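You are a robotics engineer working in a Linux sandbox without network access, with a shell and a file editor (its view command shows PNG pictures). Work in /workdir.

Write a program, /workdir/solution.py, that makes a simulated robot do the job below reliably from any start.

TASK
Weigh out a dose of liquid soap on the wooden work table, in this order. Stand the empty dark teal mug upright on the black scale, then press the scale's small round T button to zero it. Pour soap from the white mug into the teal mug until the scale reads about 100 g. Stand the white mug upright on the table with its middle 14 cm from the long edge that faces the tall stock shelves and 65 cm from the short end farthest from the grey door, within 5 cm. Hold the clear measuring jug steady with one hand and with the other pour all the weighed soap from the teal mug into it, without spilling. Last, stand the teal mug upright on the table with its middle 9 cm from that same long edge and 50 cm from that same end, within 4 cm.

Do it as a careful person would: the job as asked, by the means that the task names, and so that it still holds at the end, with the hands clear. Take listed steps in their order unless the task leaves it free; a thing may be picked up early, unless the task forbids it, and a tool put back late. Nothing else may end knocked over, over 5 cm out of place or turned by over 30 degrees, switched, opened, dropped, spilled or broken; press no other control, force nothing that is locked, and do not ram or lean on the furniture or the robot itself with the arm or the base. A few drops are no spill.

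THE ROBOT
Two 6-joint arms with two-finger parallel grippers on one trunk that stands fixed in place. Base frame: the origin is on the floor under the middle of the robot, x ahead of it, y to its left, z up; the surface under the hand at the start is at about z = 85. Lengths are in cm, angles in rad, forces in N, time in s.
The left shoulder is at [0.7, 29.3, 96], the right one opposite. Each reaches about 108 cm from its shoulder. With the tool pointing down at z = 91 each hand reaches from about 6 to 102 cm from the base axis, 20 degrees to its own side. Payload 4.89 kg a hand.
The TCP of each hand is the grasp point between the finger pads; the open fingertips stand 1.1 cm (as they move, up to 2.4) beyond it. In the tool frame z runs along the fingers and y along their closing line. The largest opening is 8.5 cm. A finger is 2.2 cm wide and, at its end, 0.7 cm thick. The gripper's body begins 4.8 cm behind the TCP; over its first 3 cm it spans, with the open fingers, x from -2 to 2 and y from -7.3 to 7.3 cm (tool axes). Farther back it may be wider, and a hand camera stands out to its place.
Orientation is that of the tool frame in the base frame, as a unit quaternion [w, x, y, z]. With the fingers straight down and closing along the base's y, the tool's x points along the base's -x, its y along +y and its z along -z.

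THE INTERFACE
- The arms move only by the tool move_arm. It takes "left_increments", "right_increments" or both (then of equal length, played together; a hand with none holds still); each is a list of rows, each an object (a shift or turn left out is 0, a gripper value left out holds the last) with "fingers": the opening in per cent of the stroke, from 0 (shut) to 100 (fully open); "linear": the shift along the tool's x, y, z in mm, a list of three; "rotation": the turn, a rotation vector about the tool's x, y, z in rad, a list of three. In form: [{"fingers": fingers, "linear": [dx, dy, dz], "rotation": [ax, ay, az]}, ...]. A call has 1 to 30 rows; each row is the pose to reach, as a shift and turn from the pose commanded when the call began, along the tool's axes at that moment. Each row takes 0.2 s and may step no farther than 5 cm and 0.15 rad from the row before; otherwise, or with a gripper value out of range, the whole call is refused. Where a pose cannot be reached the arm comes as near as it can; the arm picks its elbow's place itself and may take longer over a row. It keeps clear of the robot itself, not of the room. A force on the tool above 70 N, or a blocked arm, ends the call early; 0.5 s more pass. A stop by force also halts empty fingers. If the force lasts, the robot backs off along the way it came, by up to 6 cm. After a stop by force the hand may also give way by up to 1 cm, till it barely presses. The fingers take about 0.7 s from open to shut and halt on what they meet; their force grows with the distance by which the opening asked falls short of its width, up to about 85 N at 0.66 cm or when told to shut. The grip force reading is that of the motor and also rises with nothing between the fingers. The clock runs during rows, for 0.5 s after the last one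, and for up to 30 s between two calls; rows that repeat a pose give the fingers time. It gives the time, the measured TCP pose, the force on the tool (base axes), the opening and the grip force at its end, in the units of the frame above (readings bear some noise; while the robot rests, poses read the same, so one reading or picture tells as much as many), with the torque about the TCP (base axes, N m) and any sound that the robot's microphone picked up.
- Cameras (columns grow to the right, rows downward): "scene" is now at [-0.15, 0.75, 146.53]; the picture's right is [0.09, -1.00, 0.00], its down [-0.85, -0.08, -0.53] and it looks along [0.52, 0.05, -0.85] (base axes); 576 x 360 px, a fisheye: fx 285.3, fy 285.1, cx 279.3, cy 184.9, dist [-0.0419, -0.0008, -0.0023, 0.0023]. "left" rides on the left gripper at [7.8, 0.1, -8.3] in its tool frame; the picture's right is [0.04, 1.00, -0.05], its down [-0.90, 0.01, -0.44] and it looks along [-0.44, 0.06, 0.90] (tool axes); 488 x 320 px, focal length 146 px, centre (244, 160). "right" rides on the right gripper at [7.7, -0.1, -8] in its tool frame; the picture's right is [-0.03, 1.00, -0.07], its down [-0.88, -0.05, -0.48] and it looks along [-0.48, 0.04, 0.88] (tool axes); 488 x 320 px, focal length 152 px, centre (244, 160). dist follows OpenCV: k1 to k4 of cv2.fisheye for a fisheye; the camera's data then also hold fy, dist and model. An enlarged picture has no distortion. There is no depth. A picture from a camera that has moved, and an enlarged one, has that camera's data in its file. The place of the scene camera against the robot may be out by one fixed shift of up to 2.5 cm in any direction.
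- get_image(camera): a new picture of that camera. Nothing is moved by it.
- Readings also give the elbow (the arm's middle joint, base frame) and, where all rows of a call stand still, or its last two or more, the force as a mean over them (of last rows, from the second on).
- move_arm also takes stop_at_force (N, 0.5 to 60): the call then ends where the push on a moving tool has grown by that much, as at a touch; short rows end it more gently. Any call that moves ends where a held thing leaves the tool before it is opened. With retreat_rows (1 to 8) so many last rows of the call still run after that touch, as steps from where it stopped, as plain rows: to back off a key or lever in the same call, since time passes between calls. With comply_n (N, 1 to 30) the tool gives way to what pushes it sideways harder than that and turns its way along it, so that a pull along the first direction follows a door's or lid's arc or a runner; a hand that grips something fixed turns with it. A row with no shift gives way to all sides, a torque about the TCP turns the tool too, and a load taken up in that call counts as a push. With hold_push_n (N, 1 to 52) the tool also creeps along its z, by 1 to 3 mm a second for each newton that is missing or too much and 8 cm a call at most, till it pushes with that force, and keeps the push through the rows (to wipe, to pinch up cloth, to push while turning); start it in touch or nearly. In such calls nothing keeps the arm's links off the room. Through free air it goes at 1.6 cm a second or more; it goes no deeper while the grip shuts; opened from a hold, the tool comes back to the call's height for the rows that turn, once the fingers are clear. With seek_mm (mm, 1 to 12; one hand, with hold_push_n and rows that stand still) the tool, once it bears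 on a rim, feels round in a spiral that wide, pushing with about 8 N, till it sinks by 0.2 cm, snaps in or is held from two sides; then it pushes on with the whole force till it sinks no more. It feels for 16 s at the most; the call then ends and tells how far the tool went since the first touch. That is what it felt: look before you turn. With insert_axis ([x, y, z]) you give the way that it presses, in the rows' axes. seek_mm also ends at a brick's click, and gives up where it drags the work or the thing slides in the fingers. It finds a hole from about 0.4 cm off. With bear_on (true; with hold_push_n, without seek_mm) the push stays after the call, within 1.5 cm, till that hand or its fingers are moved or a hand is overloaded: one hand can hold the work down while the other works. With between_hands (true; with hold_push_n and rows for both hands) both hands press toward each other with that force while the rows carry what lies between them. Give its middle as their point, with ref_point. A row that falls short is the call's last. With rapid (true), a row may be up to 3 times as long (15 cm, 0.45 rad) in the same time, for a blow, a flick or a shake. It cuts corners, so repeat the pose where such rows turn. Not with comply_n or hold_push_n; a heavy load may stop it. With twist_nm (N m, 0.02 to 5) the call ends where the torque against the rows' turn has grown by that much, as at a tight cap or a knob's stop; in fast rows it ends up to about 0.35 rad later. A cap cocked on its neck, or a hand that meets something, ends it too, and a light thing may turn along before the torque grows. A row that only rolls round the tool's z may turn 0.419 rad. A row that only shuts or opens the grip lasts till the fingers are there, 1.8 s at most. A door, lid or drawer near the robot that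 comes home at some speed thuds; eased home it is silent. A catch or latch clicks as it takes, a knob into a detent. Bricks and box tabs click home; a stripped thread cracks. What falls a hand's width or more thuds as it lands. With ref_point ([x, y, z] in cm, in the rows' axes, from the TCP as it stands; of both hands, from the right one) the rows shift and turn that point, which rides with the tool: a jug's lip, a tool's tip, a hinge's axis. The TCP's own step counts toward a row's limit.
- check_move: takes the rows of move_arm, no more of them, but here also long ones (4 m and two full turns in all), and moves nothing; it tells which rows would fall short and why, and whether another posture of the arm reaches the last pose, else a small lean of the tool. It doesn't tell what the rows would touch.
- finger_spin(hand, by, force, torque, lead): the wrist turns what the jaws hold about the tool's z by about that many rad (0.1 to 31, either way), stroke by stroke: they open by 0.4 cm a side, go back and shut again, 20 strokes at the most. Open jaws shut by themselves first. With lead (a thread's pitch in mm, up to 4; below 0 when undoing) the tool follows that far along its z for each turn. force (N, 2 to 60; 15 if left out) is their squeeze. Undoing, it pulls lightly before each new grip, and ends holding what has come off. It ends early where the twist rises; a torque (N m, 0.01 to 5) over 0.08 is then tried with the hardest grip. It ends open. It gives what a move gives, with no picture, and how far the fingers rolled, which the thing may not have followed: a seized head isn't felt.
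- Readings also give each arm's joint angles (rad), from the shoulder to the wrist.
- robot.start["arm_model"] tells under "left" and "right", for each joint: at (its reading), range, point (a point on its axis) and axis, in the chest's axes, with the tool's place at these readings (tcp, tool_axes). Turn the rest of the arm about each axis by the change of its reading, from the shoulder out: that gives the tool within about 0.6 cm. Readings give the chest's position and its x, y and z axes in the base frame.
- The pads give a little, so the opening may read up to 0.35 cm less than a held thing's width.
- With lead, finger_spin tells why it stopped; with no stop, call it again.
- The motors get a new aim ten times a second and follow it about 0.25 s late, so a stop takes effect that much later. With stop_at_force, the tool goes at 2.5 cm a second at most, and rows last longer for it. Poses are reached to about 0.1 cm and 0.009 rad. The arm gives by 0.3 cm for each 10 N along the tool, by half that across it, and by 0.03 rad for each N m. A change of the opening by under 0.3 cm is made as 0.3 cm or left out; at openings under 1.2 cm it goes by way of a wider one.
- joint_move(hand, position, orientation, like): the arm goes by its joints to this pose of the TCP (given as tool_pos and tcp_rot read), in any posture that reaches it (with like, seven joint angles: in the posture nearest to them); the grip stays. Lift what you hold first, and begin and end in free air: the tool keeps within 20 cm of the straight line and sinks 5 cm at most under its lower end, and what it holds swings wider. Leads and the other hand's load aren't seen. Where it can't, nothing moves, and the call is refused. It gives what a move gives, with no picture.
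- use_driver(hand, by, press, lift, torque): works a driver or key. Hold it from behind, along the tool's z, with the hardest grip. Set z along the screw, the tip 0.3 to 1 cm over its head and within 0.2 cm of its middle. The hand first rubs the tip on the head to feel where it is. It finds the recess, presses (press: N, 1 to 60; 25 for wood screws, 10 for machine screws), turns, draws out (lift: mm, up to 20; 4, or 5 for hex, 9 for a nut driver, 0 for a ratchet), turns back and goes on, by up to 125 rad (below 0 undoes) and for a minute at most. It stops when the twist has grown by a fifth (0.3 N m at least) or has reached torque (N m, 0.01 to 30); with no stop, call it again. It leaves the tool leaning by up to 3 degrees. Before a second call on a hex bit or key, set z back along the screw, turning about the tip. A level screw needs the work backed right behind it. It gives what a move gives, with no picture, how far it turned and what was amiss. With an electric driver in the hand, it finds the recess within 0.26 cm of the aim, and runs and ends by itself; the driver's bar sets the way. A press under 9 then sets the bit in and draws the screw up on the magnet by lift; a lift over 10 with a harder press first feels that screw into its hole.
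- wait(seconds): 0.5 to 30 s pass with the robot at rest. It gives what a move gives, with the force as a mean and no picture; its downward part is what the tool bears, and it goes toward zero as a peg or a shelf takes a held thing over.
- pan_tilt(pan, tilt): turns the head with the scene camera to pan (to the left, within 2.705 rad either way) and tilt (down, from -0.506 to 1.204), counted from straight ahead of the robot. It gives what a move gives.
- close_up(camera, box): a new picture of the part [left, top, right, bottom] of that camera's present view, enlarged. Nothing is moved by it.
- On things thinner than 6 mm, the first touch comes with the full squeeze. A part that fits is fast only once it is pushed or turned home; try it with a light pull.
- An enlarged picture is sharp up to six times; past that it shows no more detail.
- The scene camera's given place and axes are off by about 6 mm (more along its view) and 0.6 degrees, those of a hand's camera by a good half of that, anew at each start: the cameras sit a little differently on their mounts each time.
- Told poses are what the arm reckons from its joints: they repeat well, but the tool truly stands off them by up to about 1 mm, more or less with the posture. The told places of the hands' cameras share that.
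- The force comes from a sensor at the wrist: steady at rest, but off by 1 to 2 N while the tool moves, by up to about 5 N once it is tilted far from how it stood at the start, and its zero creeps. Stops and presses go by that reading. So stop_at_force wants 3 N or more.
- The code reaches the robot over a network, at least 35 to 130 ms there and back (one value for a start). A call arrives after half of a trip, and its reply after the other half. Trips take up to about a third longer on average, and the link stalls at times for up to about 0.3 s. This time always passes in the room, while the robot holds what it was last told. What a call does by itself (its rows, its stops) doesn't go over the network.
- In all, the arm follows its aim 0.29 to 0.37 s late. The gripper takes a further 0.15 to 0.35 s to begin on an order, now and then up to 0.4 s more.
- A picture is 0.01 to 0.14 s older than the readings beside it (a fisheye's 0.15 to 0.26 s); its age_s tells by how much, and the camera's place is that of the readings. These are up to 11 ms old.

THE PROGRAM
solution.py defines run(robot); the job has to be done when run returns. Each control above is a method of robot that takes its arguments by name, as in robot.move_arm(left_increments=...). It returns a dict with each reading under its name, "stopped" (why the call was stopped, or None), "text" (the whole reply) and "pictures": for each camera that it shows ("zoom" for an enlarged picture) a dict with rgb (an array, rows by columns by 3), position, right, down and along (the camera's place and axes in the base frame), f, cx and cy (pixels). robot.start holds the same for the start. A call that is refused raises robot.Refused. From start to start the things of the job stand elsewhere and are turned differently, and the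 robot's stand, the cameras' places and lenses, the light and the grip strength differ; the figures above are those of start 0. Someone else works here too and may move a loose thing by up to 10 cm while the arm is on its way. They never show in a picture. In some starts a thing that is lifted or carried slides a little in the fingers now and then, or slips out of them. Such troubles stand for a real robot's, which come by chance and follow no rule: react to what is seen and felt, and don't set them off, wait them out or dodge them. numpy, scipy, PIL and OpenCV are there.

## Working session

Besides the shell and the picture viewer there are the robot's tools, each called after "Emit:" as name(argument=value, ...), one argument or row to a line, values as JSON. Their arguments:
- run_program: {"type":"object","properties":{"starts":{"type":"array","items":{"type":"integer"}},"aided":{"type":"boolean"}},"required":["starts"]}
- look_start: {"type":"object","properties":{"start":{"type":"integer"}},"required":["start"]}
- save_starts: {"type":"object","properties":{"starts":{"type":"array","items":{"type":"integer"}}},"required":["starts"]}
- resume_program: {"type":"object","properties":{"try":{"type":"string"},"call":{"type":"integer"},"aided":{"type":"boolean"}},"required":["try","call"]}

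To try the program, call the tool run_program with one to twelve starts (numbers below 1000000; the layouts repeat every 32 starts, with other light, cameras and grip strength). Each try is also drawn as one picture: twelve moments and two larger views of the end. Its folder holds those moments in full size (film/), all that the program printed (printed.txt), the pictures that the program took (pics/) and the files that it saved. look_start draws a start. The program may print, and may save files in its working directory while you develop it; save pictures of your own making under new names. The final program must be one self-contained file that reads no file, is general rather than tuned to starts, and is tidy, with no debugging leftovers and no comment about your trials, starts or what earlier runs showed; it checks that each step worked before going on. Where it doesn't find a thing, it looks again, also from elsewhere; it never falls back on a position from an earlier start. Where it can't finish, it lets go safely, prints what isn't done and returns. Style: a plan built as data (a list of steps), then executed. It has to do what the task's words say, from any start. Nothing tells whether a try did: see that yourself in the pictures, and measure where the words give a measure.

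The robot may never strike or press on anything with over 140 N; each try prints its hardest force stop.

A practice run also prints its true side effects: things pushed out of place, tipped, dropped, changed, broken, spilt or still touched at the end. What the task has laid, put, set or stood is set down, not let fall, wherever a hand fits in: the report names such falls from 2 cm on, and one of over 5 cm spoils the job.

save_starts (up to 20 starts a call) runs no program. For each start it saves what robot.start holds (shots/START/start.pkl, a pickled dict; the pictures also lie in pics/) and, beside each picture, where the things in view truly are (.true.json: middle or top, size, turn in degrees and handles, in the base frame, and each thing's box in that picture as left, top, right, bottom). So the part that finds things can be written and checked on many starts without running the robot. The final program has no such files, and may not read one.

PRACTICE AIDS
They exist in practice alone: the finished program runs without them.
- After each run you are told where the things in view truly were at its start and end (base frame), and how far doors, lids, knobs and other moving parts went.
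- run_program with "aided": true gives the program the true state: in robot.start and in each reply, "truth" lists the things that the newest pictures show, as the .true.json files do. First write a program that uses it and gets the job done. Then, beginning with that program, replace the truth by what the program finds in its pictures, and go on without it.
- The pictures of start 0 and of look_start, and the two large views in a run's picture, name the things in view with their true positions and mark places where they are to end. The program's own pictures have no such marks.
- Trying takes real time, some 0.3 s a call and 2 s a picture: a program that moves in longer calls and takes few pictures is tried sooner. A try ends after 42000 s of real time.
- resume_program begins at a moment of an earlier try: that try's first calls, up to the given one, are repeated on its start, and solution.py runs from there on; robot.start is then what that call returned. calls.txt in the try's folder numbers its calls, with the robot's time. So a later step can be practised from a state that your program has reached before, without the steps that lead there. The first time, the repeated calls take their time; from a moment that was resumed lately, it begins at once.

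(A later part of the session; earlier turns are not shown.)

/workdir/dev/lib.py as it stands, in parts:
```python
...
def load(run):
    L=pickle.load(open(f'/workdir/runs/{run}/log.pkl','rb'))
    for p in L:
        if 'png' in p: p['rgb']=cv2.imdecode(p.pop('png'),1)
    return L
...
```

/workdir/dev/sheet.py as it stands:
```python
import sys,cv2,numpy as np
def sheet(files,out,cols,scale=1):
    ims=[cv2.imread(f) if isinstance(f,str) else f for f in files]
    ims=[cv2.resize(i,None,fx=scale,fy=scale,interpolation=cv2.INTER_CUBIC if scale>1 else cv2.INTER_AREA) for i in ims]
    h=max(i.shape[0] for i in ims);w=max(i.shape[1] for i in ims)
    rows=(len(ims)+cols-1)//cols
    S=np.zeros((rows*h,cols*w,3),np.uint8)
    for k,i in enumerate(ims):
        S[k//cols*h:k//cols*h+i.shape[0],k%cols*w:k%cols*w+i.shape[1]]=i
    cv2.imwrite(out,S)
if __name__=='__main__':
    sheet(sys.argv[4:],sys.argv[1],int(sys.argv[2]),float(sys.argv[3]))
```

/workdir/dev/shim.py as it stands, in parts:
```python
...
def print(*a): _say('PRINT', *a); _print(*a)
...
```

```bash
cd /workdir && cat dev/parts/60_bench.py dev/parts/70_choose.py dev/parts/90_plan.py
```

```text
# ---------------------------------------------------------------- keeping track of the things

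MUGS = ("teal", "white")
LABEL = {"scale": "scale", "jug": "measuring jug", "teal": "teal mug", "white": "white mug"}
BULK = {"scale": [(x, y, 4.2, -SCALE_HEIGHT, 0) for x in (-4.4, 4.4) for y in (-7, 0, 7)],
        "jug": [(0, 0, 6.1, -JUG_HEIGHT, 0), (-5.6, 0, 1.8, -3, 0), (8.2, 0, 1.9, -12, 0)],
        **{name: [(0, 0, 3.7, -MUG_HEIGHT, 0)] for name in MUGS}}
BACK_BOARD = [(x, -TABLE_WIDTH - 18, 20, 0, 20) for x in range(40, 90, 15)]
LEAST_QUALITY = {"scale": 0.3, "jug": 0.24, "teal": 0.33, "white": 0.33}
# The hands rest at these poses, beside the work and looking at it.
REST = {"left": tool_pose([50, 38, 124], -60 * DEG, 50 * DEG), "right": tool_pose([42, -40, 128], 50 * DEG, 50 * DEG)}
LOOKOUTS = [{"left": tool_pose([80, 30, 122], -60 * DEG, 50 * DEG), "right": tool_pose([72, -36, 131], 50 * DEG, 50 * DEG)},
            {"left": tool_pose([62, 16, 124], -55 * DEG, 60 * DEG), "right": tool_pose([55, -12, 128], 60 * DEG, 60 * DEG)}]


class Bench:
    """Where the table and the things on it were last seen."""

    def __init__(self, body):
        self.body = body
        self.table = shift(TABLE_TOP * UP)
        self.poses = {}
        self.bystanders = {}
        self.lookouts = itertools.cycle(LOOKOUTS)

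    def where(self, name):
        return origin(self.poses[name])

    def obstacles(self, ignore=()):
        things = [posts(pose, BULK[name]) for name, pose in self.poses.items() if name not in ignore]
        return np.concatenate([[TRUNK], posts(self.table, BACK_BOARD), *self.bystanders.values(), *things])

    def overview(self):
        return self.body.look_at("scene", place(self.table, [30, -28, 5]), 44)

    def spots(self, name, height, near):
        spots = table_spots(self.table, 0.7, height)
        return spots[apart(spots, self.where(name)) < 13] if near else spots

    def find(self, name, views, near):
        if name == "scale":
            return fit_scale(views, self.poses[name], 11) if near else find_scale(views, self.table)
        if name == "jug":
            fits = [fit_jug(views if near else [self.body.look_at("scene", rim - 6 * UP, 16)], rim)
                    for rim in spot_jug(views, self.spots(name, JUG_HEIGHT, near))]
            return finest(fits)
        spots = self.spots(name, MUG_HEIGHT, near)
        on_scale = np.abs(place(np.linalg.inv(self.poses["scale"]), spots)[:, :2]) < np.array(SCALE_SIZE) / 2
        rim, quality = find_mug(views, name, self.table, spots + on_scale.all(-1)[:, None] * SCALE_HEIGHT * UP)
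        return shift(rim), quality

    def locate(self, name, views, near=True, closely=False):
        """Look for a thing, near its last place or anywhere; tells whether it was seen.

        A place that views from afar only confirm is kept, since it may come from a closer look.
        """
        pose, quality = self.find(name, views, near)
        marks = [(0, 0, 0), (9, 0, 0)]
        confirmed = name in self.poses and apart(place(pose, marks), place(self.poses[name], marks)).max() < 1
        if quality < LEAST_QUALITY[name] * (0.75 if confirmed else 1):
            return False
        if closely or not confirmed:
            self.poses[name] = pose
        return True

    def note_bystanders(self, overview, views):
        for name, (bulk, quality) in find_bystanders(overview, views, self.table).items():
            if quality > (0.45 if name == "softener" else 0.2) or name not in self.bystanders:
                self.bystanders[name] = bulk

    def survey(self, views):
        """Find everything from the hand cameras' views, and set the scene camera right by them."""
        table, quality = find_table(views)
        if quality < 0.35:
            raise Trouble("the table's edges are not to be seen")
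        self.table, self.poses = table, {}
        for name in ("scale",) + MUGS:
            if not self.locate(name, views, False):
                raise Trouble(f"the {LABEL[name]} is not to be seen")
        close = [self.body.look_at(hand, self.where("scale"), 22) for hand in HANDS]
        self.poses["scale"], _ = fit_scale(close, self.poses["scale"], 2)
        correction, _ = head_correction(self.overview(), table, self.poses["scale"], [self.where(name) for name in MUGS])
        self.body.corrections["scene"] += correction
        overview = self.overview()
        self.note_bystanders(overview, views)
        if not (self.locate("jug", [overview], False) or self.locate("jug", views, False)):
            raise Trouble(f"the {LABEL['jug']} is not to be seen")

    def views_of(self, name, hands):
        """Views of a thing's last place from the scene camera and these hands' cameras."""
        views = [self.body.look(hand) for hand in hands]
        return [self.body.look_at("scene", self.where(name), 22)] + [view for view in views if view.shows(self.where(name))]

    def glance(self, name, hands=()):
        """Look for a thing near its last place; tells whether it was seen."""
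        views = self.views_of(name, hands)
        return any(self.locate(name, some) for some in [views] + [[view] for view in views if len(views) > 1])

    def still_there(self, name, hands, own_balls):
        """Whether the best fit for a thing, faint as it may be behind the arms, is at its last place."""
        pose, _ = self.find(name, [view.without(own_balls) for view in self.views_of(name, hands)], True)
        return apart(origin(pose), self.where(name)) < 1.2

    def inspect_mug(self, name, hand):
        """Measure a mug's place with the camera of a hand that is close to it."""
        if not (self.locate(name, [self.body.look(hand)], closely=True) or self.glance(name, [OTHER[hand]])):
            raise Trouble(f"the {LABEL[name]} does not stand where it should")

    def weight(self):
        """What the scale's display reads."""
        scale = self.poses["scale"]
        for camera in ("scene",) + HANDS:
            grams, likeness = read_display(self.body.look_at(camera, place(scale, DISPLAY), 14), scale)
            if likeness > 0.8:
                return grams
        raise Trouble("the scale's display cannot be read")


# ---------------------------------------------------------------- choosing how to do things

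YAWS = np.arange(-180, 180, 7.5) * DEG
PITCHES, MORE_PITCHES = np.arange(25, 70, 10) * DEG, np.arange(20, 75, 2.5) * DEG
TWISTS = {"teal": around(0, 50, 25) * DEG, "jug": around(0, 88, 22) * DEG}
GRIP_POINT = np.array([-0.75, 0, -3.2])
HANDLE_POINT = np.array([9.3, 0, -3.0])
FINGERTIP = np.array([-0.9, 0, 2.3])
BACK, HOVER, OVER_BUTTON = shift(-8 * UP), shift(5 * UP), shift(6 * UP)
POUR_GAP, LIP_SHORT, WET_TILT = 1.6, 0.6, 30 * DEG
MOUTH = {"teal": MUG_RIM, "jug": JUG_SPOUT}
FULL_TILT = {"teal": 95 * DEG, "jug": 112 * DEG}


@dataclass
class Choice:
    """One way to do something: the hand, the tool pose at which it begins, and what else defines it."""
    cost: float
    hand: str
    start: np.ndarray
    detail: object

    def resembles(self, other):
        change = np.linalg.inv(self.start) @ other.start
        return self.hand == other.hand and length(origin(change)) < 4 and length(rotvec(change)) < 18 * DEG


def ranked(hand, costs, paths, details):
    return [Choice(costs[i], hand, paths[i, 0], details[i]) for i in np.argsort(costs) if np.isfinite(costs[i])]


def pour_path(mouth, radius, way, twist, grip, tilts):
    """Tool poses that tip a mug toward the yaw way over a round mouth; twist is the hand's yaw against it.

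    The lip keeps as low as the mug's flank and the hand allow, and is over the mouth from WET_TILT on.
    """
    steep = np.clip(tilts, WET_TILT, math.pi / 2)
    height = ((radius - LIP_SHORT) * np.cos(steep) + POUR_GAP) / np.sin(steep)
    offset = np.where(tilts < WET_TILT, (height * np.sin(tilts) - POUR_GAP) / np.cos(tilts) - radius, -LIP_SHORT)
    tipped = turn("y", tilts) @ shift([-MUG_RIM, 0, 0]) @ turn("z", twist) @ grip
    hand = balls_at(tipped, HAND_BALLS)
    height = np.maximum(height, POUR_GAP - (hand[..., 2] - hand[..., 3]).min(-1))
    return shift(mouth) @ turn("z", way) @ shift(vec(offset, 0, height)) @ tipped


class Planner:
    """Lists the ways to do each action, the roomiest first."""

    def __init__(self, bench):
        self.bench = bench

    def space(self, hand, ignore=(), other=None, other_grip=None):
        """The obstacles for a hand while the other one is at a tool pose, or else at rest."""
        tool = REST[OTHER[hand]] if other is None else other
        balls = np.concatenate(arm_balls(OTHER[hand], tool, other_grip)) + [0, 0, 0, 1.5]
        return Space(hand, self.bench.table[2, 3], self.bench.obstacles(ignore), balls)

    def picks(self, name, uses, pitches):
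        """Grips on a standing mug; each of the uses lists, for a hand and a grip, ways to go on with it."""
        choices, yaws = [], np.arange(-180, 180, 3.75) * DEG
        for hand, pitch in itertools.product(HANDS, pitches):
            grip = tool_pose(GRIP_POINT, 0, pitch)
            tools = shift(self.bench.where(name)) @ turn("z", yaws) @ grip
            paths = np.stack([tools @ BACK, tools, HOVER @ tools], 1)
            costs = self.space(hand, [name]).cost(paths) + 0.5 * abs(pitch - 45 * DEG)
            if not np.isfinite(costs).any():
                continue
            rolls = solve_arm(hand, tools)[:, 5]
            for use, dead_end in zip(uses, (7, 2)):
                ways = use(hand, grip)
                rolling = np.abs(rolls[:, None] - [solve_arm(hand, way.start)[5] for way in ways])
                onward = 0.05 * rolling + 1.5 * (rolling > 2.5) + [way.cost for way in ways]
                costs = costs + np.minimum(onward, dead_end - 1).min(-1, initial=dead_end)
            choices += ranked(hand, costs, paths, [(yaw, grip) for yaw in yaws])
        return choices

    def landings(self, name, rims, penalties, hand, grip):
        """Ways to stand the held mug at one of these places."""
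        tools = (shift(rims)[:, None] @ turn("z", YAWS) @ grip).reshape(-1, 4, 4)
        paths = np.stack([HOVER @ tools, tools, tools @ BACK], 1)
        on_scale = rims[0, 2] > self.bench.table[2, 3] + MUG_HEIGHT + SCALE_HEIGHT / 2
        space = self.space(hand, [name] + ["scale"] * int(on_scale))
        costs = np.maximum(space.cost(paths), space.cost(paths[:, :2], grip)) + np.repeat(penalties, len(YAWS))
        return ranked(hand, costs, paths, np.repeat(rims, len(YAWS), 0))

    def presses(self):
        """Ways to press the scale's button with shut fingers."""
        angles = grid(YAWS, np.arange(55, 90, 10) * DEG)
        tools = tool_pose(place(self.bench.poses["scale"], BUTTON), *angles.T) @ shift(-FINGERTIP)
        paths = np.stack([OVER_BUTTON @ tools, tools], 1)
        askew = 0.15 * np.abs(wrap(angles[:, 0] - yaw_of(self.bench.poses["scale"]) - math.pi / 2))
        choices = [choice for hand in HANDS for choice in ranked(
            hand, self.space(hand, ["scale"]).cost(shift(UP) @ paths) + askew + 0.5 * np.abs(angles[:, 1] - 65 * DEG), paths, angles)]
        return choices

    def holds(self, hand):
        """Ways to take the jug by its handle; the detail is the tool's pose in the jug's frame."""
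        grips = tool_pose(HANDLE_POINT, math.pi, *grid(np.arange(20, 90, 13) * DEG, [0, math.pi]).T)
        tools = self.bench.poses["jug"] @ grips
        paths = np.stack([tools @ BACK, tools], 1)
        return ranked(hand, self.space(hand, ["jug"]).cost(paths), paths, grips)

    def pour_options(self, target, grip, space):
        angles = grid(YAWS[::2], TWISTS[target])
        tilts = np.linspace(0, FULL_TILT[target], 9)
        paths = pour_path(self.bench.where(target), MOUTH[target], angles[:, :1], angles[:, 1:], grip, tilts)
        paths = np.concatenate([shift(4 * UP) @ paths[:, :1], paths], 1)
        return space.cost(paths, grip) + 0.15 * np.abs(angles[:, 1]) + 0.2 * angles[:, 1] ** 4, paths, angles

    def dosings(self, hand, grip):
        """Ways to pour from the white mug into the teal one that leave the display in the scene camera's sight."""
        space = self.space(hand, MUGS)
        display, eye = place(self.bench.poses["scale"], DISPLAY), self.bench.body.scene["position"]
        space.balls = np.concatenate([space.balls, np.linspace([*display, 2.5], [*eye, 0.5], 30)])
        return ranked(hand, *self.pour_options("teal", grip, space))

    def emptyings(self, hand, grip):
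        """Ways to empty the teal mug into the jug, each with the hold for the other hand that suits it best."""
        costs, paths, angles = self.pour_options("jug", grip, self.space(hand, ["teal", "jug"]))
        holds, possible = self.holds(OTHER[hand]), np.isfinite(costs)
        if not holds or not possible.any():
            return []
        balls = np.concatenate(arm_balls(hand, paths[possible], grip), -2)
        joint = []
        for hold in holds:
            coming, there = (self.space(hand, other=tool).balls for tool in (hold.start, self.bench.poses["jug"] @ hold.detail))
            gaps = np.minimum(gap_between(balls[:, 0], coming), gap_between(balls, there).min(-1))
            joint.append(costs[possible] + hold.cost + unease(gaps / 2))
        details = [(pair, holds[best]) for pair, best in zip(angles[possible], np.argmin(joint, 0))]
        return ranked(hand, np.min(joint, 0), paths[possible], details)


# ---------------------------------------------------------------- the plan

@dataclass
class Spot:
    """A place on the table by its distances from the shelves' edge and the near end; without them, the scale's pan."""
    within: float
    from_edge: float = None
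    from_end: float = None


@dataclass
class Step:
    words: str
    action: object
    arguments: tuple = ()


ON_SCALE = Spot(within=4)
LAST_SPOT = {"white": Spot(within=5, from_edge=14, from_end=65), "teal": Spot(within=4, from_edge=9, from_end=50)}
DOSE, DOSE_SHORT, DOSE_WITHIN = 100, 2, 15
SURGE, NOD_DEPTH = 38, 8 * DEG
PRESS_FORCES = (10, 18, 32)
ATTEMPTS = 4

PLAN = [
    Step("find the table and the things on it", Job.survey),
    Step("stand the teal mug on the scale", Job.stand, ("teal", ON_SCALE)),
    Step("zero the scale", Job.zero_scale),
    Step("pour 100 g of soap into the teal mug", Job.weigh_out, (DOSE,)),
    Step("stand the white mug at its place", Job.stand, ("white", LAST_SPOT["white"])),
    Step("hold the jug and pour the soap into it", Job.empty_into_jug),
    Step("stand the teal mug at its place", Job.stand, ("teal", LAST_SPOT["teal"])),
    Step("make sure that the white mug is still at its place", Job.stand, ("white", LAST_SPOT["white"])),
    Step("make sure that the teal mug is still at its place", Job.stand, ("teal", LAST_SPOT["teal"])),
    Step("bring the hands clear", Job.make_safe),
]


def carry_out(job, step):
    """Try a step a few times, letting go safely after each failure; tells whether it was done."""
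    for _ in range(ATTEMPTS):
        try:
            job.attempt(step)
            return True
        except Trouble as trouble:
            print(f"Trouble while trying to {step.words}: {trouble}.")
        for _ in range(2):
            try:
                job.make_safe()
                break
            except Trouble as trouble:
                print(f"Trouble while letting go: {trouble}.")
        else:
            break
    return False


def run(robot):
    job = Job(robot)
    for number, step in enumerate(PLAN):
        if not carry_out(job, step):
            print("Not done: " + "; ".join(left.words for left in PLAN[number:]) + ".")
            return
    print("The job is done.")
```

```bash
cd /workdir && cat dev/parts/80_job.py
```

```text
# ---------------------------------------------------------------- the job

@dataclass
class Load:
    """A mug in a hand: the tool's pose in the mug's frame, and where the mug stood."""
    name: str
    hand: str
    grip: np.ndarray
    home: np.ndarray


class Pour:
    """The tipping of a held mug over a target. As a context it rights the mug at the end, whatever happens."""

    def __init__(self, bench, load, target, angles):
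        self.body, self.load, self.tilt, self.full = bench.body, load, 0.0, FULL_TILT[target]
        self.aim = (bench.where(target), MOUTH[target], *angles)

    def path(self, tilts):
        return pour_path(*self.aim, self.load.grip, np.asarray(tilts))

    def tip(self, tilt, rate):
        tilts = np.linspace(self.tilt, tilt, 2 + int(abs(tilt - self.tilt) / (2 * DEG)))
        path = self.path(tilts)
        try:
            self.body.go(self.load.hand, path, (1.5, rate))
        finally:
            self.tilt = tilts[length(rotvec(np.linalg.inv(path) @ self.body.aims[self.load.hand])).argmin()]

    def nod(self, tilt, rows):
        """Go to a tilt for so many rows and back within one call, which cuts the stream off."""
        halfway, self.tilt = tilt - NOD_DEPTH / 2, tilt - NOD_DEPTH
        if not self.body.play(self.load.hand, self.path([halfway] + [tilt] * rows + [halfway] + [self.tilt] * 3)):
            raise Trouble("the pouring hand was stopped")

    def __enter__(self):
        if not self.body.can_play(self.load.hand, self.path(np.linspace(0, self.full, 20))):
            raise Trouble("the arm cannot tip the mug all the way from here")
        return self

    def __exit__(self, *_):
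        if self.tilt > WET_TILT:
            self.tip(WET_TILT, 5 * DEG)
            self.body.wait(2)
        self.tip(0.0, 4 * DEG)
        self.body.go(self.load.hand, shift(4 * UP) @ self.body.aims[self.load.hand], GENTLE)


class Job:
    def __init__(self, robot):
        self.body = Body(robot)
        self.bench = Bench(self.body)
        self.planner = Planner(self.bench)
        self.load = None
        self.engaged = set()
        self.last_look, self.doubted = None, {}
        self.begun, self.failed = [], []

    # Moving about

    def grip_of(self, hand):
        return self.load.grip if self.load and self.load.hand == hand else None

    def own_balls(self):
        return np.concatenate([part for hand in HANDS for part in arm_balls(hand, self.body.tool(hand), self.grip_of(hand))])

    def travel(self, hand, end):
        """Go to a tool pose round all obstacles; tells whether there was a way."""
        grip, other = self.grip_of(hand), OTHER[hand]
        space = self.planner.space(hand, [self.load.name] if self.load else [], self.body.tool(other), self.grip_of(other))
        path = space.route(self.body.aims[hand], end, grip)
        if path is not None:
            self.body.go(hand, path[1:], BRISK if grip is None else STEADY)
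        return path is not None

    def rest(self, hand):
        if self.grip_of(hand) is None and not self.body.is_at(hand, REST[hand]) and not self.travel(hand, REST[hand]):
            raise Trouble(f"the {hand} hand has no clear way back")

    def begin(self, choices, action):
        """Go to the start of the best choice that can be reached, and give that choice."""
        choices = sorted(choices, key=lambda choice: choice.cost + sum(map(choice.resembles, self.failed)))
        for choice in choices[:3] + choices[3:40:5]:
            self.rest(OTHER[choice.hand])
            self.begun.append(choice)
            if self.travel(choice.hand, choice.start):
                return choice
        raise NoWay(f"there is no clear way to {action}")

    def attempt(self, step):
        """Carry out a step. If it fails, the choices made on the way count as worse from then on."""
        self.begun = []
        try:
            step.action(self, *step.arguments)
        except Trouble:
            self.failed += self.begun
            raise

    def reach_in(self, hand, tool):
        self.engaged.add(hand)
        self.body.go(hand, tool, GENTLE, stop_at_force=8)

    def let_go(self, hand):
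        """Open the fingers and draw them back."""
        self.body.set_fingers(hand, OPEN)
        self.engaged.discard(hand)
        self.body.go(hand, self.body.aims[hand] @ BACK, GENTLE)

    # Looking

    def tour(self):
        """For each hand, pictures with their tool poses from a lookout and from its resting pose."""
        lookouts, shots = next(self.bench.lookouts), {hand: [] for hand in HANDS}
        for hand in HANDS:
            self.rest(hand)
        for hand in HANDS:
            if self.travel(hand, lookouts[hand]):
                shots[hand].append((self.body.look(hand).picture, self.body.tool(hand)))
            self.rest(hand)
            shots[hand].append((self.body.look(hand).picture, self.body.tool(hand)))
        return shots

    def views(self, shots):
        return [View(picture, tool[:3, :3] @ self.body.corrections[hand]) for hand in HANDS for picture, tool in shots[hand]]

    def look_round(self):
        """With both hands empty, make sure where everything is now."""
        for hand in HANDS:
            self.rest(hand)
        if self.last_look == self.body.readings["time_s"]:
            return
        self.bench.note_bystanders(self.bench.overview(), [self.body.look(hand) for hand in HANDS])
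        missing = [name for name in LABEL if not self.bench.glance(name)]
        views = self.views(self.tour()) if missing else []
        for name in missing:
            if not (self.bench.locate(name, views) or self.bench.locate(name, views, False)):
                raise Trouble(f"the {LABEL[name]} is not to be seen standing on the table")
        self.last_look = self.body.readings["time_s"]

    def require_unmoved(self, name, hands):
        """Look once more just before using a thing. A place that a clear view has borne out is not doubted again."""
        spot = self.bench.where(name)
        if name in self.doubted and apart(self.doubted[name], spot) < 0.5:
            return
        if not self.bench.still_there(name, hands, self.own_balls()):
            self.doubted[name] = spot
            raise Trouble(f"the {LABEL[name]} seems to have been moved")

    # Handling mugs

    def has_mug(self, hand):
        return 5.7 < self.body.opening(hand) < 7.7

    def check_grip(self, upright=True):
        """See how the mug sits in the fingers now; gives the view."""
        load = self.load
        if not self.has_mug(load.hand):
            raise Trouble(f"the {LABEL[load.name]} has left the fingers")
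        tool, view = self.body.tool(load.hand), self.body.look(load.hand)
        expected = tool @ np.linalg.inv(load.grip)
        mug, quality = fit_held(view, expected, upright)
        if quality > 0.3 and (upright or length(origin(mug) - origin(expected)) > 0.4):
            load.grip = np.linalg.inv(mug) @ tool
        return view

    def require_firm_grip(self, upright=True):
        self.check_grip(upright)
        ahead, _, up = origin(self.load.grip)
        if up > -1.3 or abs(ahead) > 2.2:
            raise Trouble(f"the {LABEL[self.load.name]} has slid too far in the fingers")

    def close_in(self, name, choice):
        """Bring the open fingers round a mug, looking on the way; gives its pose, or None if it has moved."""
        hand, (yaw, grip) = choice.hand, choice.detail
        for back, leeway in ((4.5, 1.5), (0.7, 0.8)):
            expected = self.bench.where(name)
            self.bench.inspect_mug(name, hand)
            if apart(expected, self.bench.where(name)) > leeway:
                return None
            mug = shift(self.bench.where(name)) @ turn("z", yaw)
            self.reach_in(hand, [shift(origin(mug) - expected) @ self.body.aims[hand], mug @ grip @ shift(-back * UP)])
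        seen, quality = fit_held(self.body.look(hand), mug, False)
        if quality < 0.3 or length(origin(seen) - origin(mug)) > 1.5:
            return None
        self.body.go(hand, seen @ grip, CREEP)
        return seen

    def take(self, name, uses):
        """Pick a mug up with the hand and the grip that suit its uses."""
        for _ in range(4):
            choices = self.planner.picks(name, uses, PITCHES) or self.planner.picks(name, uses, MORE_PITCHES)
            choice = self.begin(choices, f"grip the {LABEL[name]}")
            mug = self.close_in(name, choice)
            if mug is not None:
                break
            if choice.hand in self.engaged:
                self.let_go(choice.hand)
        else:
            raise Trouble(f"the fingers do not get round the {LABEL[name]}")
        hand = choice.hand
        self.body.set_fingers(hand, ON_MUG)
        if not self.has_mug(hand):
            raise Trouble(f"the fingers missed the {LABEL[name]}")
        self.engaged.discard(hand)
        self.load = Load(name, hand, np.linalg.inv(mug) @ self.body.tool(hand), self.bench.where(name))
        self.body.go(hand, HOVER @ self.body.aims[hand], GENTLE)
        self.require_firm_grip()

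    def set_down(self, rim):
        """Lower the held mug from above a place till it stands, let go, and see where it is."""
        self.check_grip()
        name, hand, grip = self.load.name, self.load.hand, self.load.grip
        tool = shift(rim) @ turn("z", yaw_of(self.body.aims[hand] @ np.linalg.inv(grip))) @ grip
        self.body.go(hand, [shift(4 * UP) @ tool, shift(2 * UP) @ tool], GENTLE)
        if not self.body.touch(hand, shift(-2.5 * UP) @ tool, 4):
            raise Trouble(f"the {LABEL[name]} met nothing to stand on")
        self.load = None
        self.bench.poses[name] = shift(rim)
        self.let_go(hand)
        self.bench.inspect_mug(name, hand)

    def put_aside(self, elsewhere=False):
        """Stand the held mug back where it was, or on the bare strip beside the scale, but not yet at its last place."""
        load, spot = self.load, LAST_SPOT[self.load.name]
        rims = place(self.bench.table, grid(np.arange(46, 64, 4), [-7, -12, -17, -22], [MUG_HEIGHT]))
        rims = rims[apart(rims, self.rim_at(spot)) > spot.within + 2]
        back = self.planner.landings(load.name, load.home[None], [4 * elsewhere], load.hand, load.grip)
        aside = self.planner.landings(load.name, rims, 0.05 * apart(rims, self.bench.where("scale")), load.hand, load.grip)
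        self.set_down(self.begin(back[:8] + aside, f"put the {LABEL[load.name]} down").detail)

    def bring(self, name, action, *uses):
        """Begin the first of its uses with a mug. Where that needs another grip or hand, it goes by way of the table."""
        for _ in range(3):
            if not self.load:
                self.look_round()
                self.take(name, uses)
            try:
                return self.begin(uses[0](self.load.hand, self.load.grip), action)
            except NoWay:
                self.put_aside(elsewhere=True)
        raise Trouble(f"neither hand has a way to {action}")

    def rim_at(self, spot):
        """Where the rim of a mug is that stands at a Spot."""
        if spot.from_end is None:
            return place(self.bench.poses["scale"], PAN) + MUG_HEIGHT * UP
        return place(self.bench.table, [spot.from_end, -spot.from_edge, MUG_HEIGHT])

    def landing_at(self, name, spot):
        """The use of a mug that stands it at a spot, or as little beside it as need be."""
        offsets = np.concatenate([[0 * UP]] + [ring(share * spot.within, 0, 8)[:, 0] for share in (0.25, 0.5)])
        return lambda hand, grip: self.planner.landings(name, self.rim_at(spot) + offsets,
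                                                        1.5 * length(offsets) / spot.within, hand, grip)

    def dose(self, pour, grams):
        """Tip further step by step. Soap leaves the lip in surges, so the last grams come by ever shorter nods."""
        tilt = WET_TILT
        pour.tip(tilt, 3 * DEG)
        lacking = grams - self.bench.weight()
        while lacking > DOSE_SHORT and tilt < FULL_TILT["teal"]:
            self.require_firm_grip(False)
            tilt += np.clip(lacking / 14, 0.8, 3.5) * DEG
            if lacking > SURGE:
                pour.tip(tilt, 2 * DEG)
            else:
                pour.nod(tilt, max(lacking // 3, 1))
            self.body.wait(1.5)
            before, lacking = lacking, grams - self.bench.weight()
            if lacking > before + 10:
                raise Trouble("the scale's reading has dropped")

    def make_safe(self):
        """Stand a held mug down, let go of everything and bring both hands to rest."""
        if self.load and not self.has_mug(self.load.hand):
            self.engaged.add(self.load.hand)
            self.load = None
        for hand in sorted(self.engaged):
            self.let_go(hand)
        if self.load:
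            self.check_grip()
            self.put_aside()
        for hand in HANDS:
            self.rest(hand)
            if self.body.opening(hand) < 8.3:
                self.body.set_fingers(hand, OPEN)

    # The steps. Each can be begun again after make_safe.

    def survey(self):
        self.body.aim_head(0.0, 0.75)
        shots = self.tour()
        for hand in HANDS:
            correction, quality = camera_correction([(View(picture), tool) for picture, tool in shots[hand]])
            self.body.corrections[hand] = correction * (quality > 0.35)
        self.bench.survey(self.views(shots))

    def stand(self, name, spot):
        if not self.load:
            self.look_round()
            if apart(self.bench.where(name), self.rim_at(spot)) < 0.7 * spot.within:
                return
        for _ in range(3):
            choice = self.bring(name, f"stand the {LABEL[name]} there", self.landing_at(name, spot))
            goal = self.rim_at(spot)
            if spot.from_end is None:
                self.bench.glance("scale", [choice.hand])
            if apart(goal, self.rim_at(spot)) < 2:
                break
        self.set_down(choice.detail + self.rim_at(spot) - goal)
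        if apart(self.bench.where(name), self.rim_at(spot)) > 0.7 * spot.within:
            raise Trouble(f"the {LABEL[name]} stands beside its place")

    def zero_scale(self):
        self.stand("teal", ON_SCALE)
        for _ in range(3):
            expected = place(self.bench.poses["scale"], BUTTON)
            choice = self.begin(self.planner.presses(), "press the button")
            self.bench.glance("scale", [choice.hand])
            scale, quality = refine_scale(self.body.look(choice.hand), self.bench.poses["scale"])
            if quality > 0.25 and apart(place(scale, BUTTON), expected) < 1.5:
                break
        else:
            raise Trouble("the button is not where it should be")
        hand, tool = choice.hand, tool_pose(place(scale, BUTTON), *choice.detail) @ shift(-FINGERTIP)
        self.body.set_fingers(hand, SHUT)
        for force in PRESS_FORCES:
            self.body.go(hand, shift(1.2 * UP) @ tool, GENTLE)
            self.body.touch(hand, shift(-2 * UP) @ tool, force)
            if self.body.heard:
                break
        self.body.go(hand, OVER_BUTTON @ tool, GENTLE)
        self.make_safe()
        if self.bench.weight() != 0:
            raise Trouble("the scale does not read zero")

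    def weigh_out(self, grams):
        self.stand("teal", ON_SCALE)
        if self.bench.weight() < grams - DOSE_SHORT:
            choice = self.bring("white", "pour", self.planner.dosings, self.landing_at("white", LAST_SPOT["white"]))
            self.require_firm_grip()
            self.require_unmoved("teal", HANDS)
            with Pour(self.bench, self.load, "teal", choice.detail) as pour:
                self.dose(pour, grams)
        reading = self.bench.weight()
        if abs(reading - grams) > DOSE_WITHIN:
            raise Trouble(f"the scale reads {reading} g")

    def hold_jug(self, hold):
        self.begin([hold], "take the jug's handle")
        self.require_unmoved("jug", [hold.hand])
        self.reach_in(hold.hand, self.bench.poses["jug"] @ hold.detail)
        self.body.set_fingers(hold.hand, ON_HANDLE)
        self.require_hold(hold.hand)

    def require_hold(self, hand):
        if not 1.7 < self.body.opening(hand) < 3.2:
            raise Trouble("the fingers are not on the jug's handle")

    def empty_into_jug(self):
        choice = self.bring("teal", "pour", self.planner.emptyings, self.landing_at("teal", LAST_SPOT["teal"]))
        angles, hold = choice.detail
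        self.hold_jug(hold)
        self.require_firm_grip()
        with Pour(self.bench, self.load, "jug", angles) as pour:
            for tilt, rate, pause in ((50 * DEG, 3, 0.5), (75 * DEG, 1, 2), (95 * DEG, 1, 3), (pour.full, 2, 30)):
                self.require_hold(hold.hand)
                pour.tip(tilt, rate * DEG)
                self.body.wait(pause)
                self.check_grip(False)
        view = self.check_grip()
        level = soap_level(view, self.body.tool(choice.hand) @ np.linalg.inv(self.load.grip))
        self.let_go(hold.hand)
        if level > 2.5:
            raise Trouble("soap is left in the teal mug")
```

```bash
cd /workdir && cat dev/logsheet.py; python dev/logsheet.py runs/013_start65 3 1.0 "[89,95,96,97,98,105]"; python - <<'E'
exec(open('/workdir/dev/lib.py').read())
for run,rng in (('013_start65',range(93,106)),('013_start71',range(100,112))):
    L=load(run)
    for i in rng:
        p=L[i]
        t=[x for x in p['st'].get('truth',[]) if x['name']=='measuring jug']
        print(run,i,p['cam'],round(p['st']['time_s'],1),[(x['centre'],x['yaw'],x.get('tilt')) for x in t],p['st']['left_tool_pos'],p['st']['right_tool_pos'],p['st']['left_force'],p['st']['right_force'])
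E
```

```text
import sys,pickle,cv2,numpy as np
sys.path.insert(0,'dev')
from sheet import sheet
L=pickle.load(open(sys.argv[1]+'/log.pkl','rb'))
idx=eval(sys.argv[4]) if len(sys.argv)>4 else range(len(L))
ims=[]
for i in idx:
    if 'png' in L[i]: L[i]['rgb']=cv2.imdecode(L[i]['png'],1)
    im=np.ascontiguousarray(L[i]['rgb'][...,::-1])
    if im.shape[0]>330: im=cv2.resize(im,None,fx=min(320/im.shape[0],488/im.shape[1]),fy=min(320/im.shape[0],488/im.shape[1]),interpolation=cv2.INTER_AREA)
    cv2.putText(im,f"{i} {L[i]['tag']}",(3,14),0,0.5,(0,255,255),1); ims.append(im)
sheet(ims,'pics/a.png',int(sys.argv[2]),float(sys.argv[3]))
013_start65 93 right 233.8 [([41.4, 13.1, 91.3], 85.0, 0)] [50.27, 37.75, 124.43] [59.77, 9.63, 96.07] [0.0, -0.9, 1.1] [-0.5, 1.3, 0.3]
013_start65 94 right 236.5 [([41.4, 13.1, 91.3], 85.0, 0)] [50.27, 37.75, 124.43] [60.12, 12.31, 93.32] [0.0, -1.0, 0.8] [-0.7, 0.9, 0.2]
013_start65 95 right 242.8 [([41.4, 13.1, 91.3], 85.0, 0)] [50.27, 37.75, 124.43] [60.19, 12.9, 97.64] [0.0, -1.1, 1.0] [-0.2, 1.0, -1.7]
013_start65 96 left 252.6 [([36.2, 18.2, 91.4], 42.0, 2)] [42.22, 28.18, 98.67] [30.27, 4.16, 114.5] [1.2, -1.1, 0.6] [-0.5, 0.8, -2.1]
013_start65 97 scene 252.6 [([36.1, 17.5, 91.6], 42.0, 3)] [42.22, 28.18, 98.67] [30.27, 4.16, 114.5] [1.2, -1.1, 0.6] [-0.5, 0.8, -2.1]
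013_start65 98 right 252.6 [([36.2, 17.9, 91.3], 42.0, 0)] [42.22, 28.18, 98.67] [30.27, 4.16, 114.5] [1.2, -1.1, 0.6] [-0.5, 0.8, -2.1]
013_start65 99 right 264.4 [([36.2, 17.9, 91.3], 42.0, 0)] [49.96, 37.99, 124.06] [60.64, 12.79, 97.83] [-0.5, -1.0, 1.0] [-0.6, 0.4, -1.8]
013_start65 100 right 274.6 [([36.2, 17.9, 91.3], 42.0, 0)] [49.95, 37.99, 124.07] [62.93, 7.52, 98.32] [-0.4, -0.9, 1.1] [-0.9, 1.0, -0.1]
013_start65 101 scene 280.2 [([36.2, 17.9, 91.3], 42.0, 0)] [49.95, 37.99, 124.07] [41.94, -39.95, 127.99] [-0.2, -1.2, 0.7] [0.0, 0.9, 0.9]
013_start65 102 left 280.2 [([36.2, 17.9, 91.3], 42.0, 0)] [49.95, 37.99, 124.07] [41.94, -39.95, 127.99] [-0.2, -1.2, 0.7] [0.0, 0.9, 0.9]
013_start65 103 right 280.2 [([36.2, 17.9, 91.3], 42.0, 0)] [49.95, 37.99, 124.07] [41.94, -39.95, 127.99] [-0.2, -1.2, 0.7] [0.0, 0.9, 0.9]
013_start65 104 scene 280.2 [([36.2, 17.9, 91.3], 42.0, 0)] [49.95, 37.99, 124.07] [41.94, -39.95, 127.99] [-0.2, -1.2, 0.7] [0.0, 0.9, 0.9]
013_start65 105 scene 280.2 [([36.2, 17.9, 91.3], 42.0, 0)] [49.95, 37.99, 124.07] [41.94, -39.95, 127.99] [-0.2, -1.2, 0.7] [0.0, 0.9, 0.9]
013_start71 100 left 238.8 [([41.8, 15.0, 92.5], -84.0, 0)] [67.62, 16.59, 99.34] [42.02, -39.98, 128.04] [-0.3, -2.1, 0.1] [-0.1, 0.9, -0.4]
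013_start71 101 left 241.3 [([41.8, 15.0, 92.5], -84.0, 0)] [66.51, 14.37, 96.94] [42.02, -39.97, 128.04] [-0.8, -2.0, 0.1] [-0.3, 1.1, -0.2]
013_start71 102 left 244.0 [([41.8, 15.0, 92.5], -84.0, 0)] [65.27, 11.93, 94.25] [42.01, -39.97, 128.04] [-0.4, -1.6, -0.3] [-0.4, 1.1, -0.4]
013_start71 103 left 250.2 [([41.8, 15.0, 92.5], -84.0, 0)] [65.03, 11.42, 98.69] [42.02, -39.97, 128.04] [-0.7, -2.0, -0.8] [-0.2, 1.0, -0.4]
013_start71 104 right 264.6 [([46.5, 12.6, 92.5], -85.0, 0)] [55.34, 16.66, 115.28] [43.59, 0.81, 101.29] [-0.8, -0.5, -0.9] [2.0, 1.4, -0.5]
013_start71 105 scene 264.6 [([46.5, 12.6, 92.5], -85.0, 0)] [55.34, 16.66, 115.28] [43.59, 0.81, 101.29] [-0.8, -0.5, -0.9] [2.0, 1.4, -0.5]
013_start71 106 left 264.6 [([46.5, 12.6, 92.5], -85.0, 0)] [55.34, 16.66, 115.28] [43.59, 0.81, 101.29] [-0.8, -0.5, -0.9] [2.0, 1.4, -0.5]
013_start71 107 left 279.7 [([46.5, 12.6, 92.5], -85.0, 0)] [65.24, 11.33, 98.8] [41.99, -40.0, 128.04] [0.1, -1.8, -0.6] [-0.4, 1.3, -0.3]
013_start71 108 left 289.3 [([46.5, 12.6, 92.5], -85.0, 0)] [69.24, 15.29, 99.3] [41.99, -39.99, 128.04] [-0.9, -2.0, 0.8] [-0.5, 1.1, 0.1]
013_start71 109 scene 293.8 [([46.5, 12.6, 92.5], -85.0, 0)] [50.04, 37.85, 124.02] [42.0, -39.99, 128.03] [-0.3, -1.4, -0.4] [-0.4, 1.2, -0.3]
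013_start71 110 left 293.8 [([46.5, 12.6, 92.5], -85.0, 0)] [50.04, 37.85, 124.02] [42.0, -39.99, 128.03] [-0.3, -1.4, -0.4] [-0.4, 1.2, -0.3]
013_start71 111 right 293.8 [([46.5, 12.6, 92.5], -85.0, 0)] [50.04, 37.85, 124.02] [42.0, -39.99, 128.03] [-0.3, -1.4, -0.4] [-0.4, 1.2, -0.3]
```

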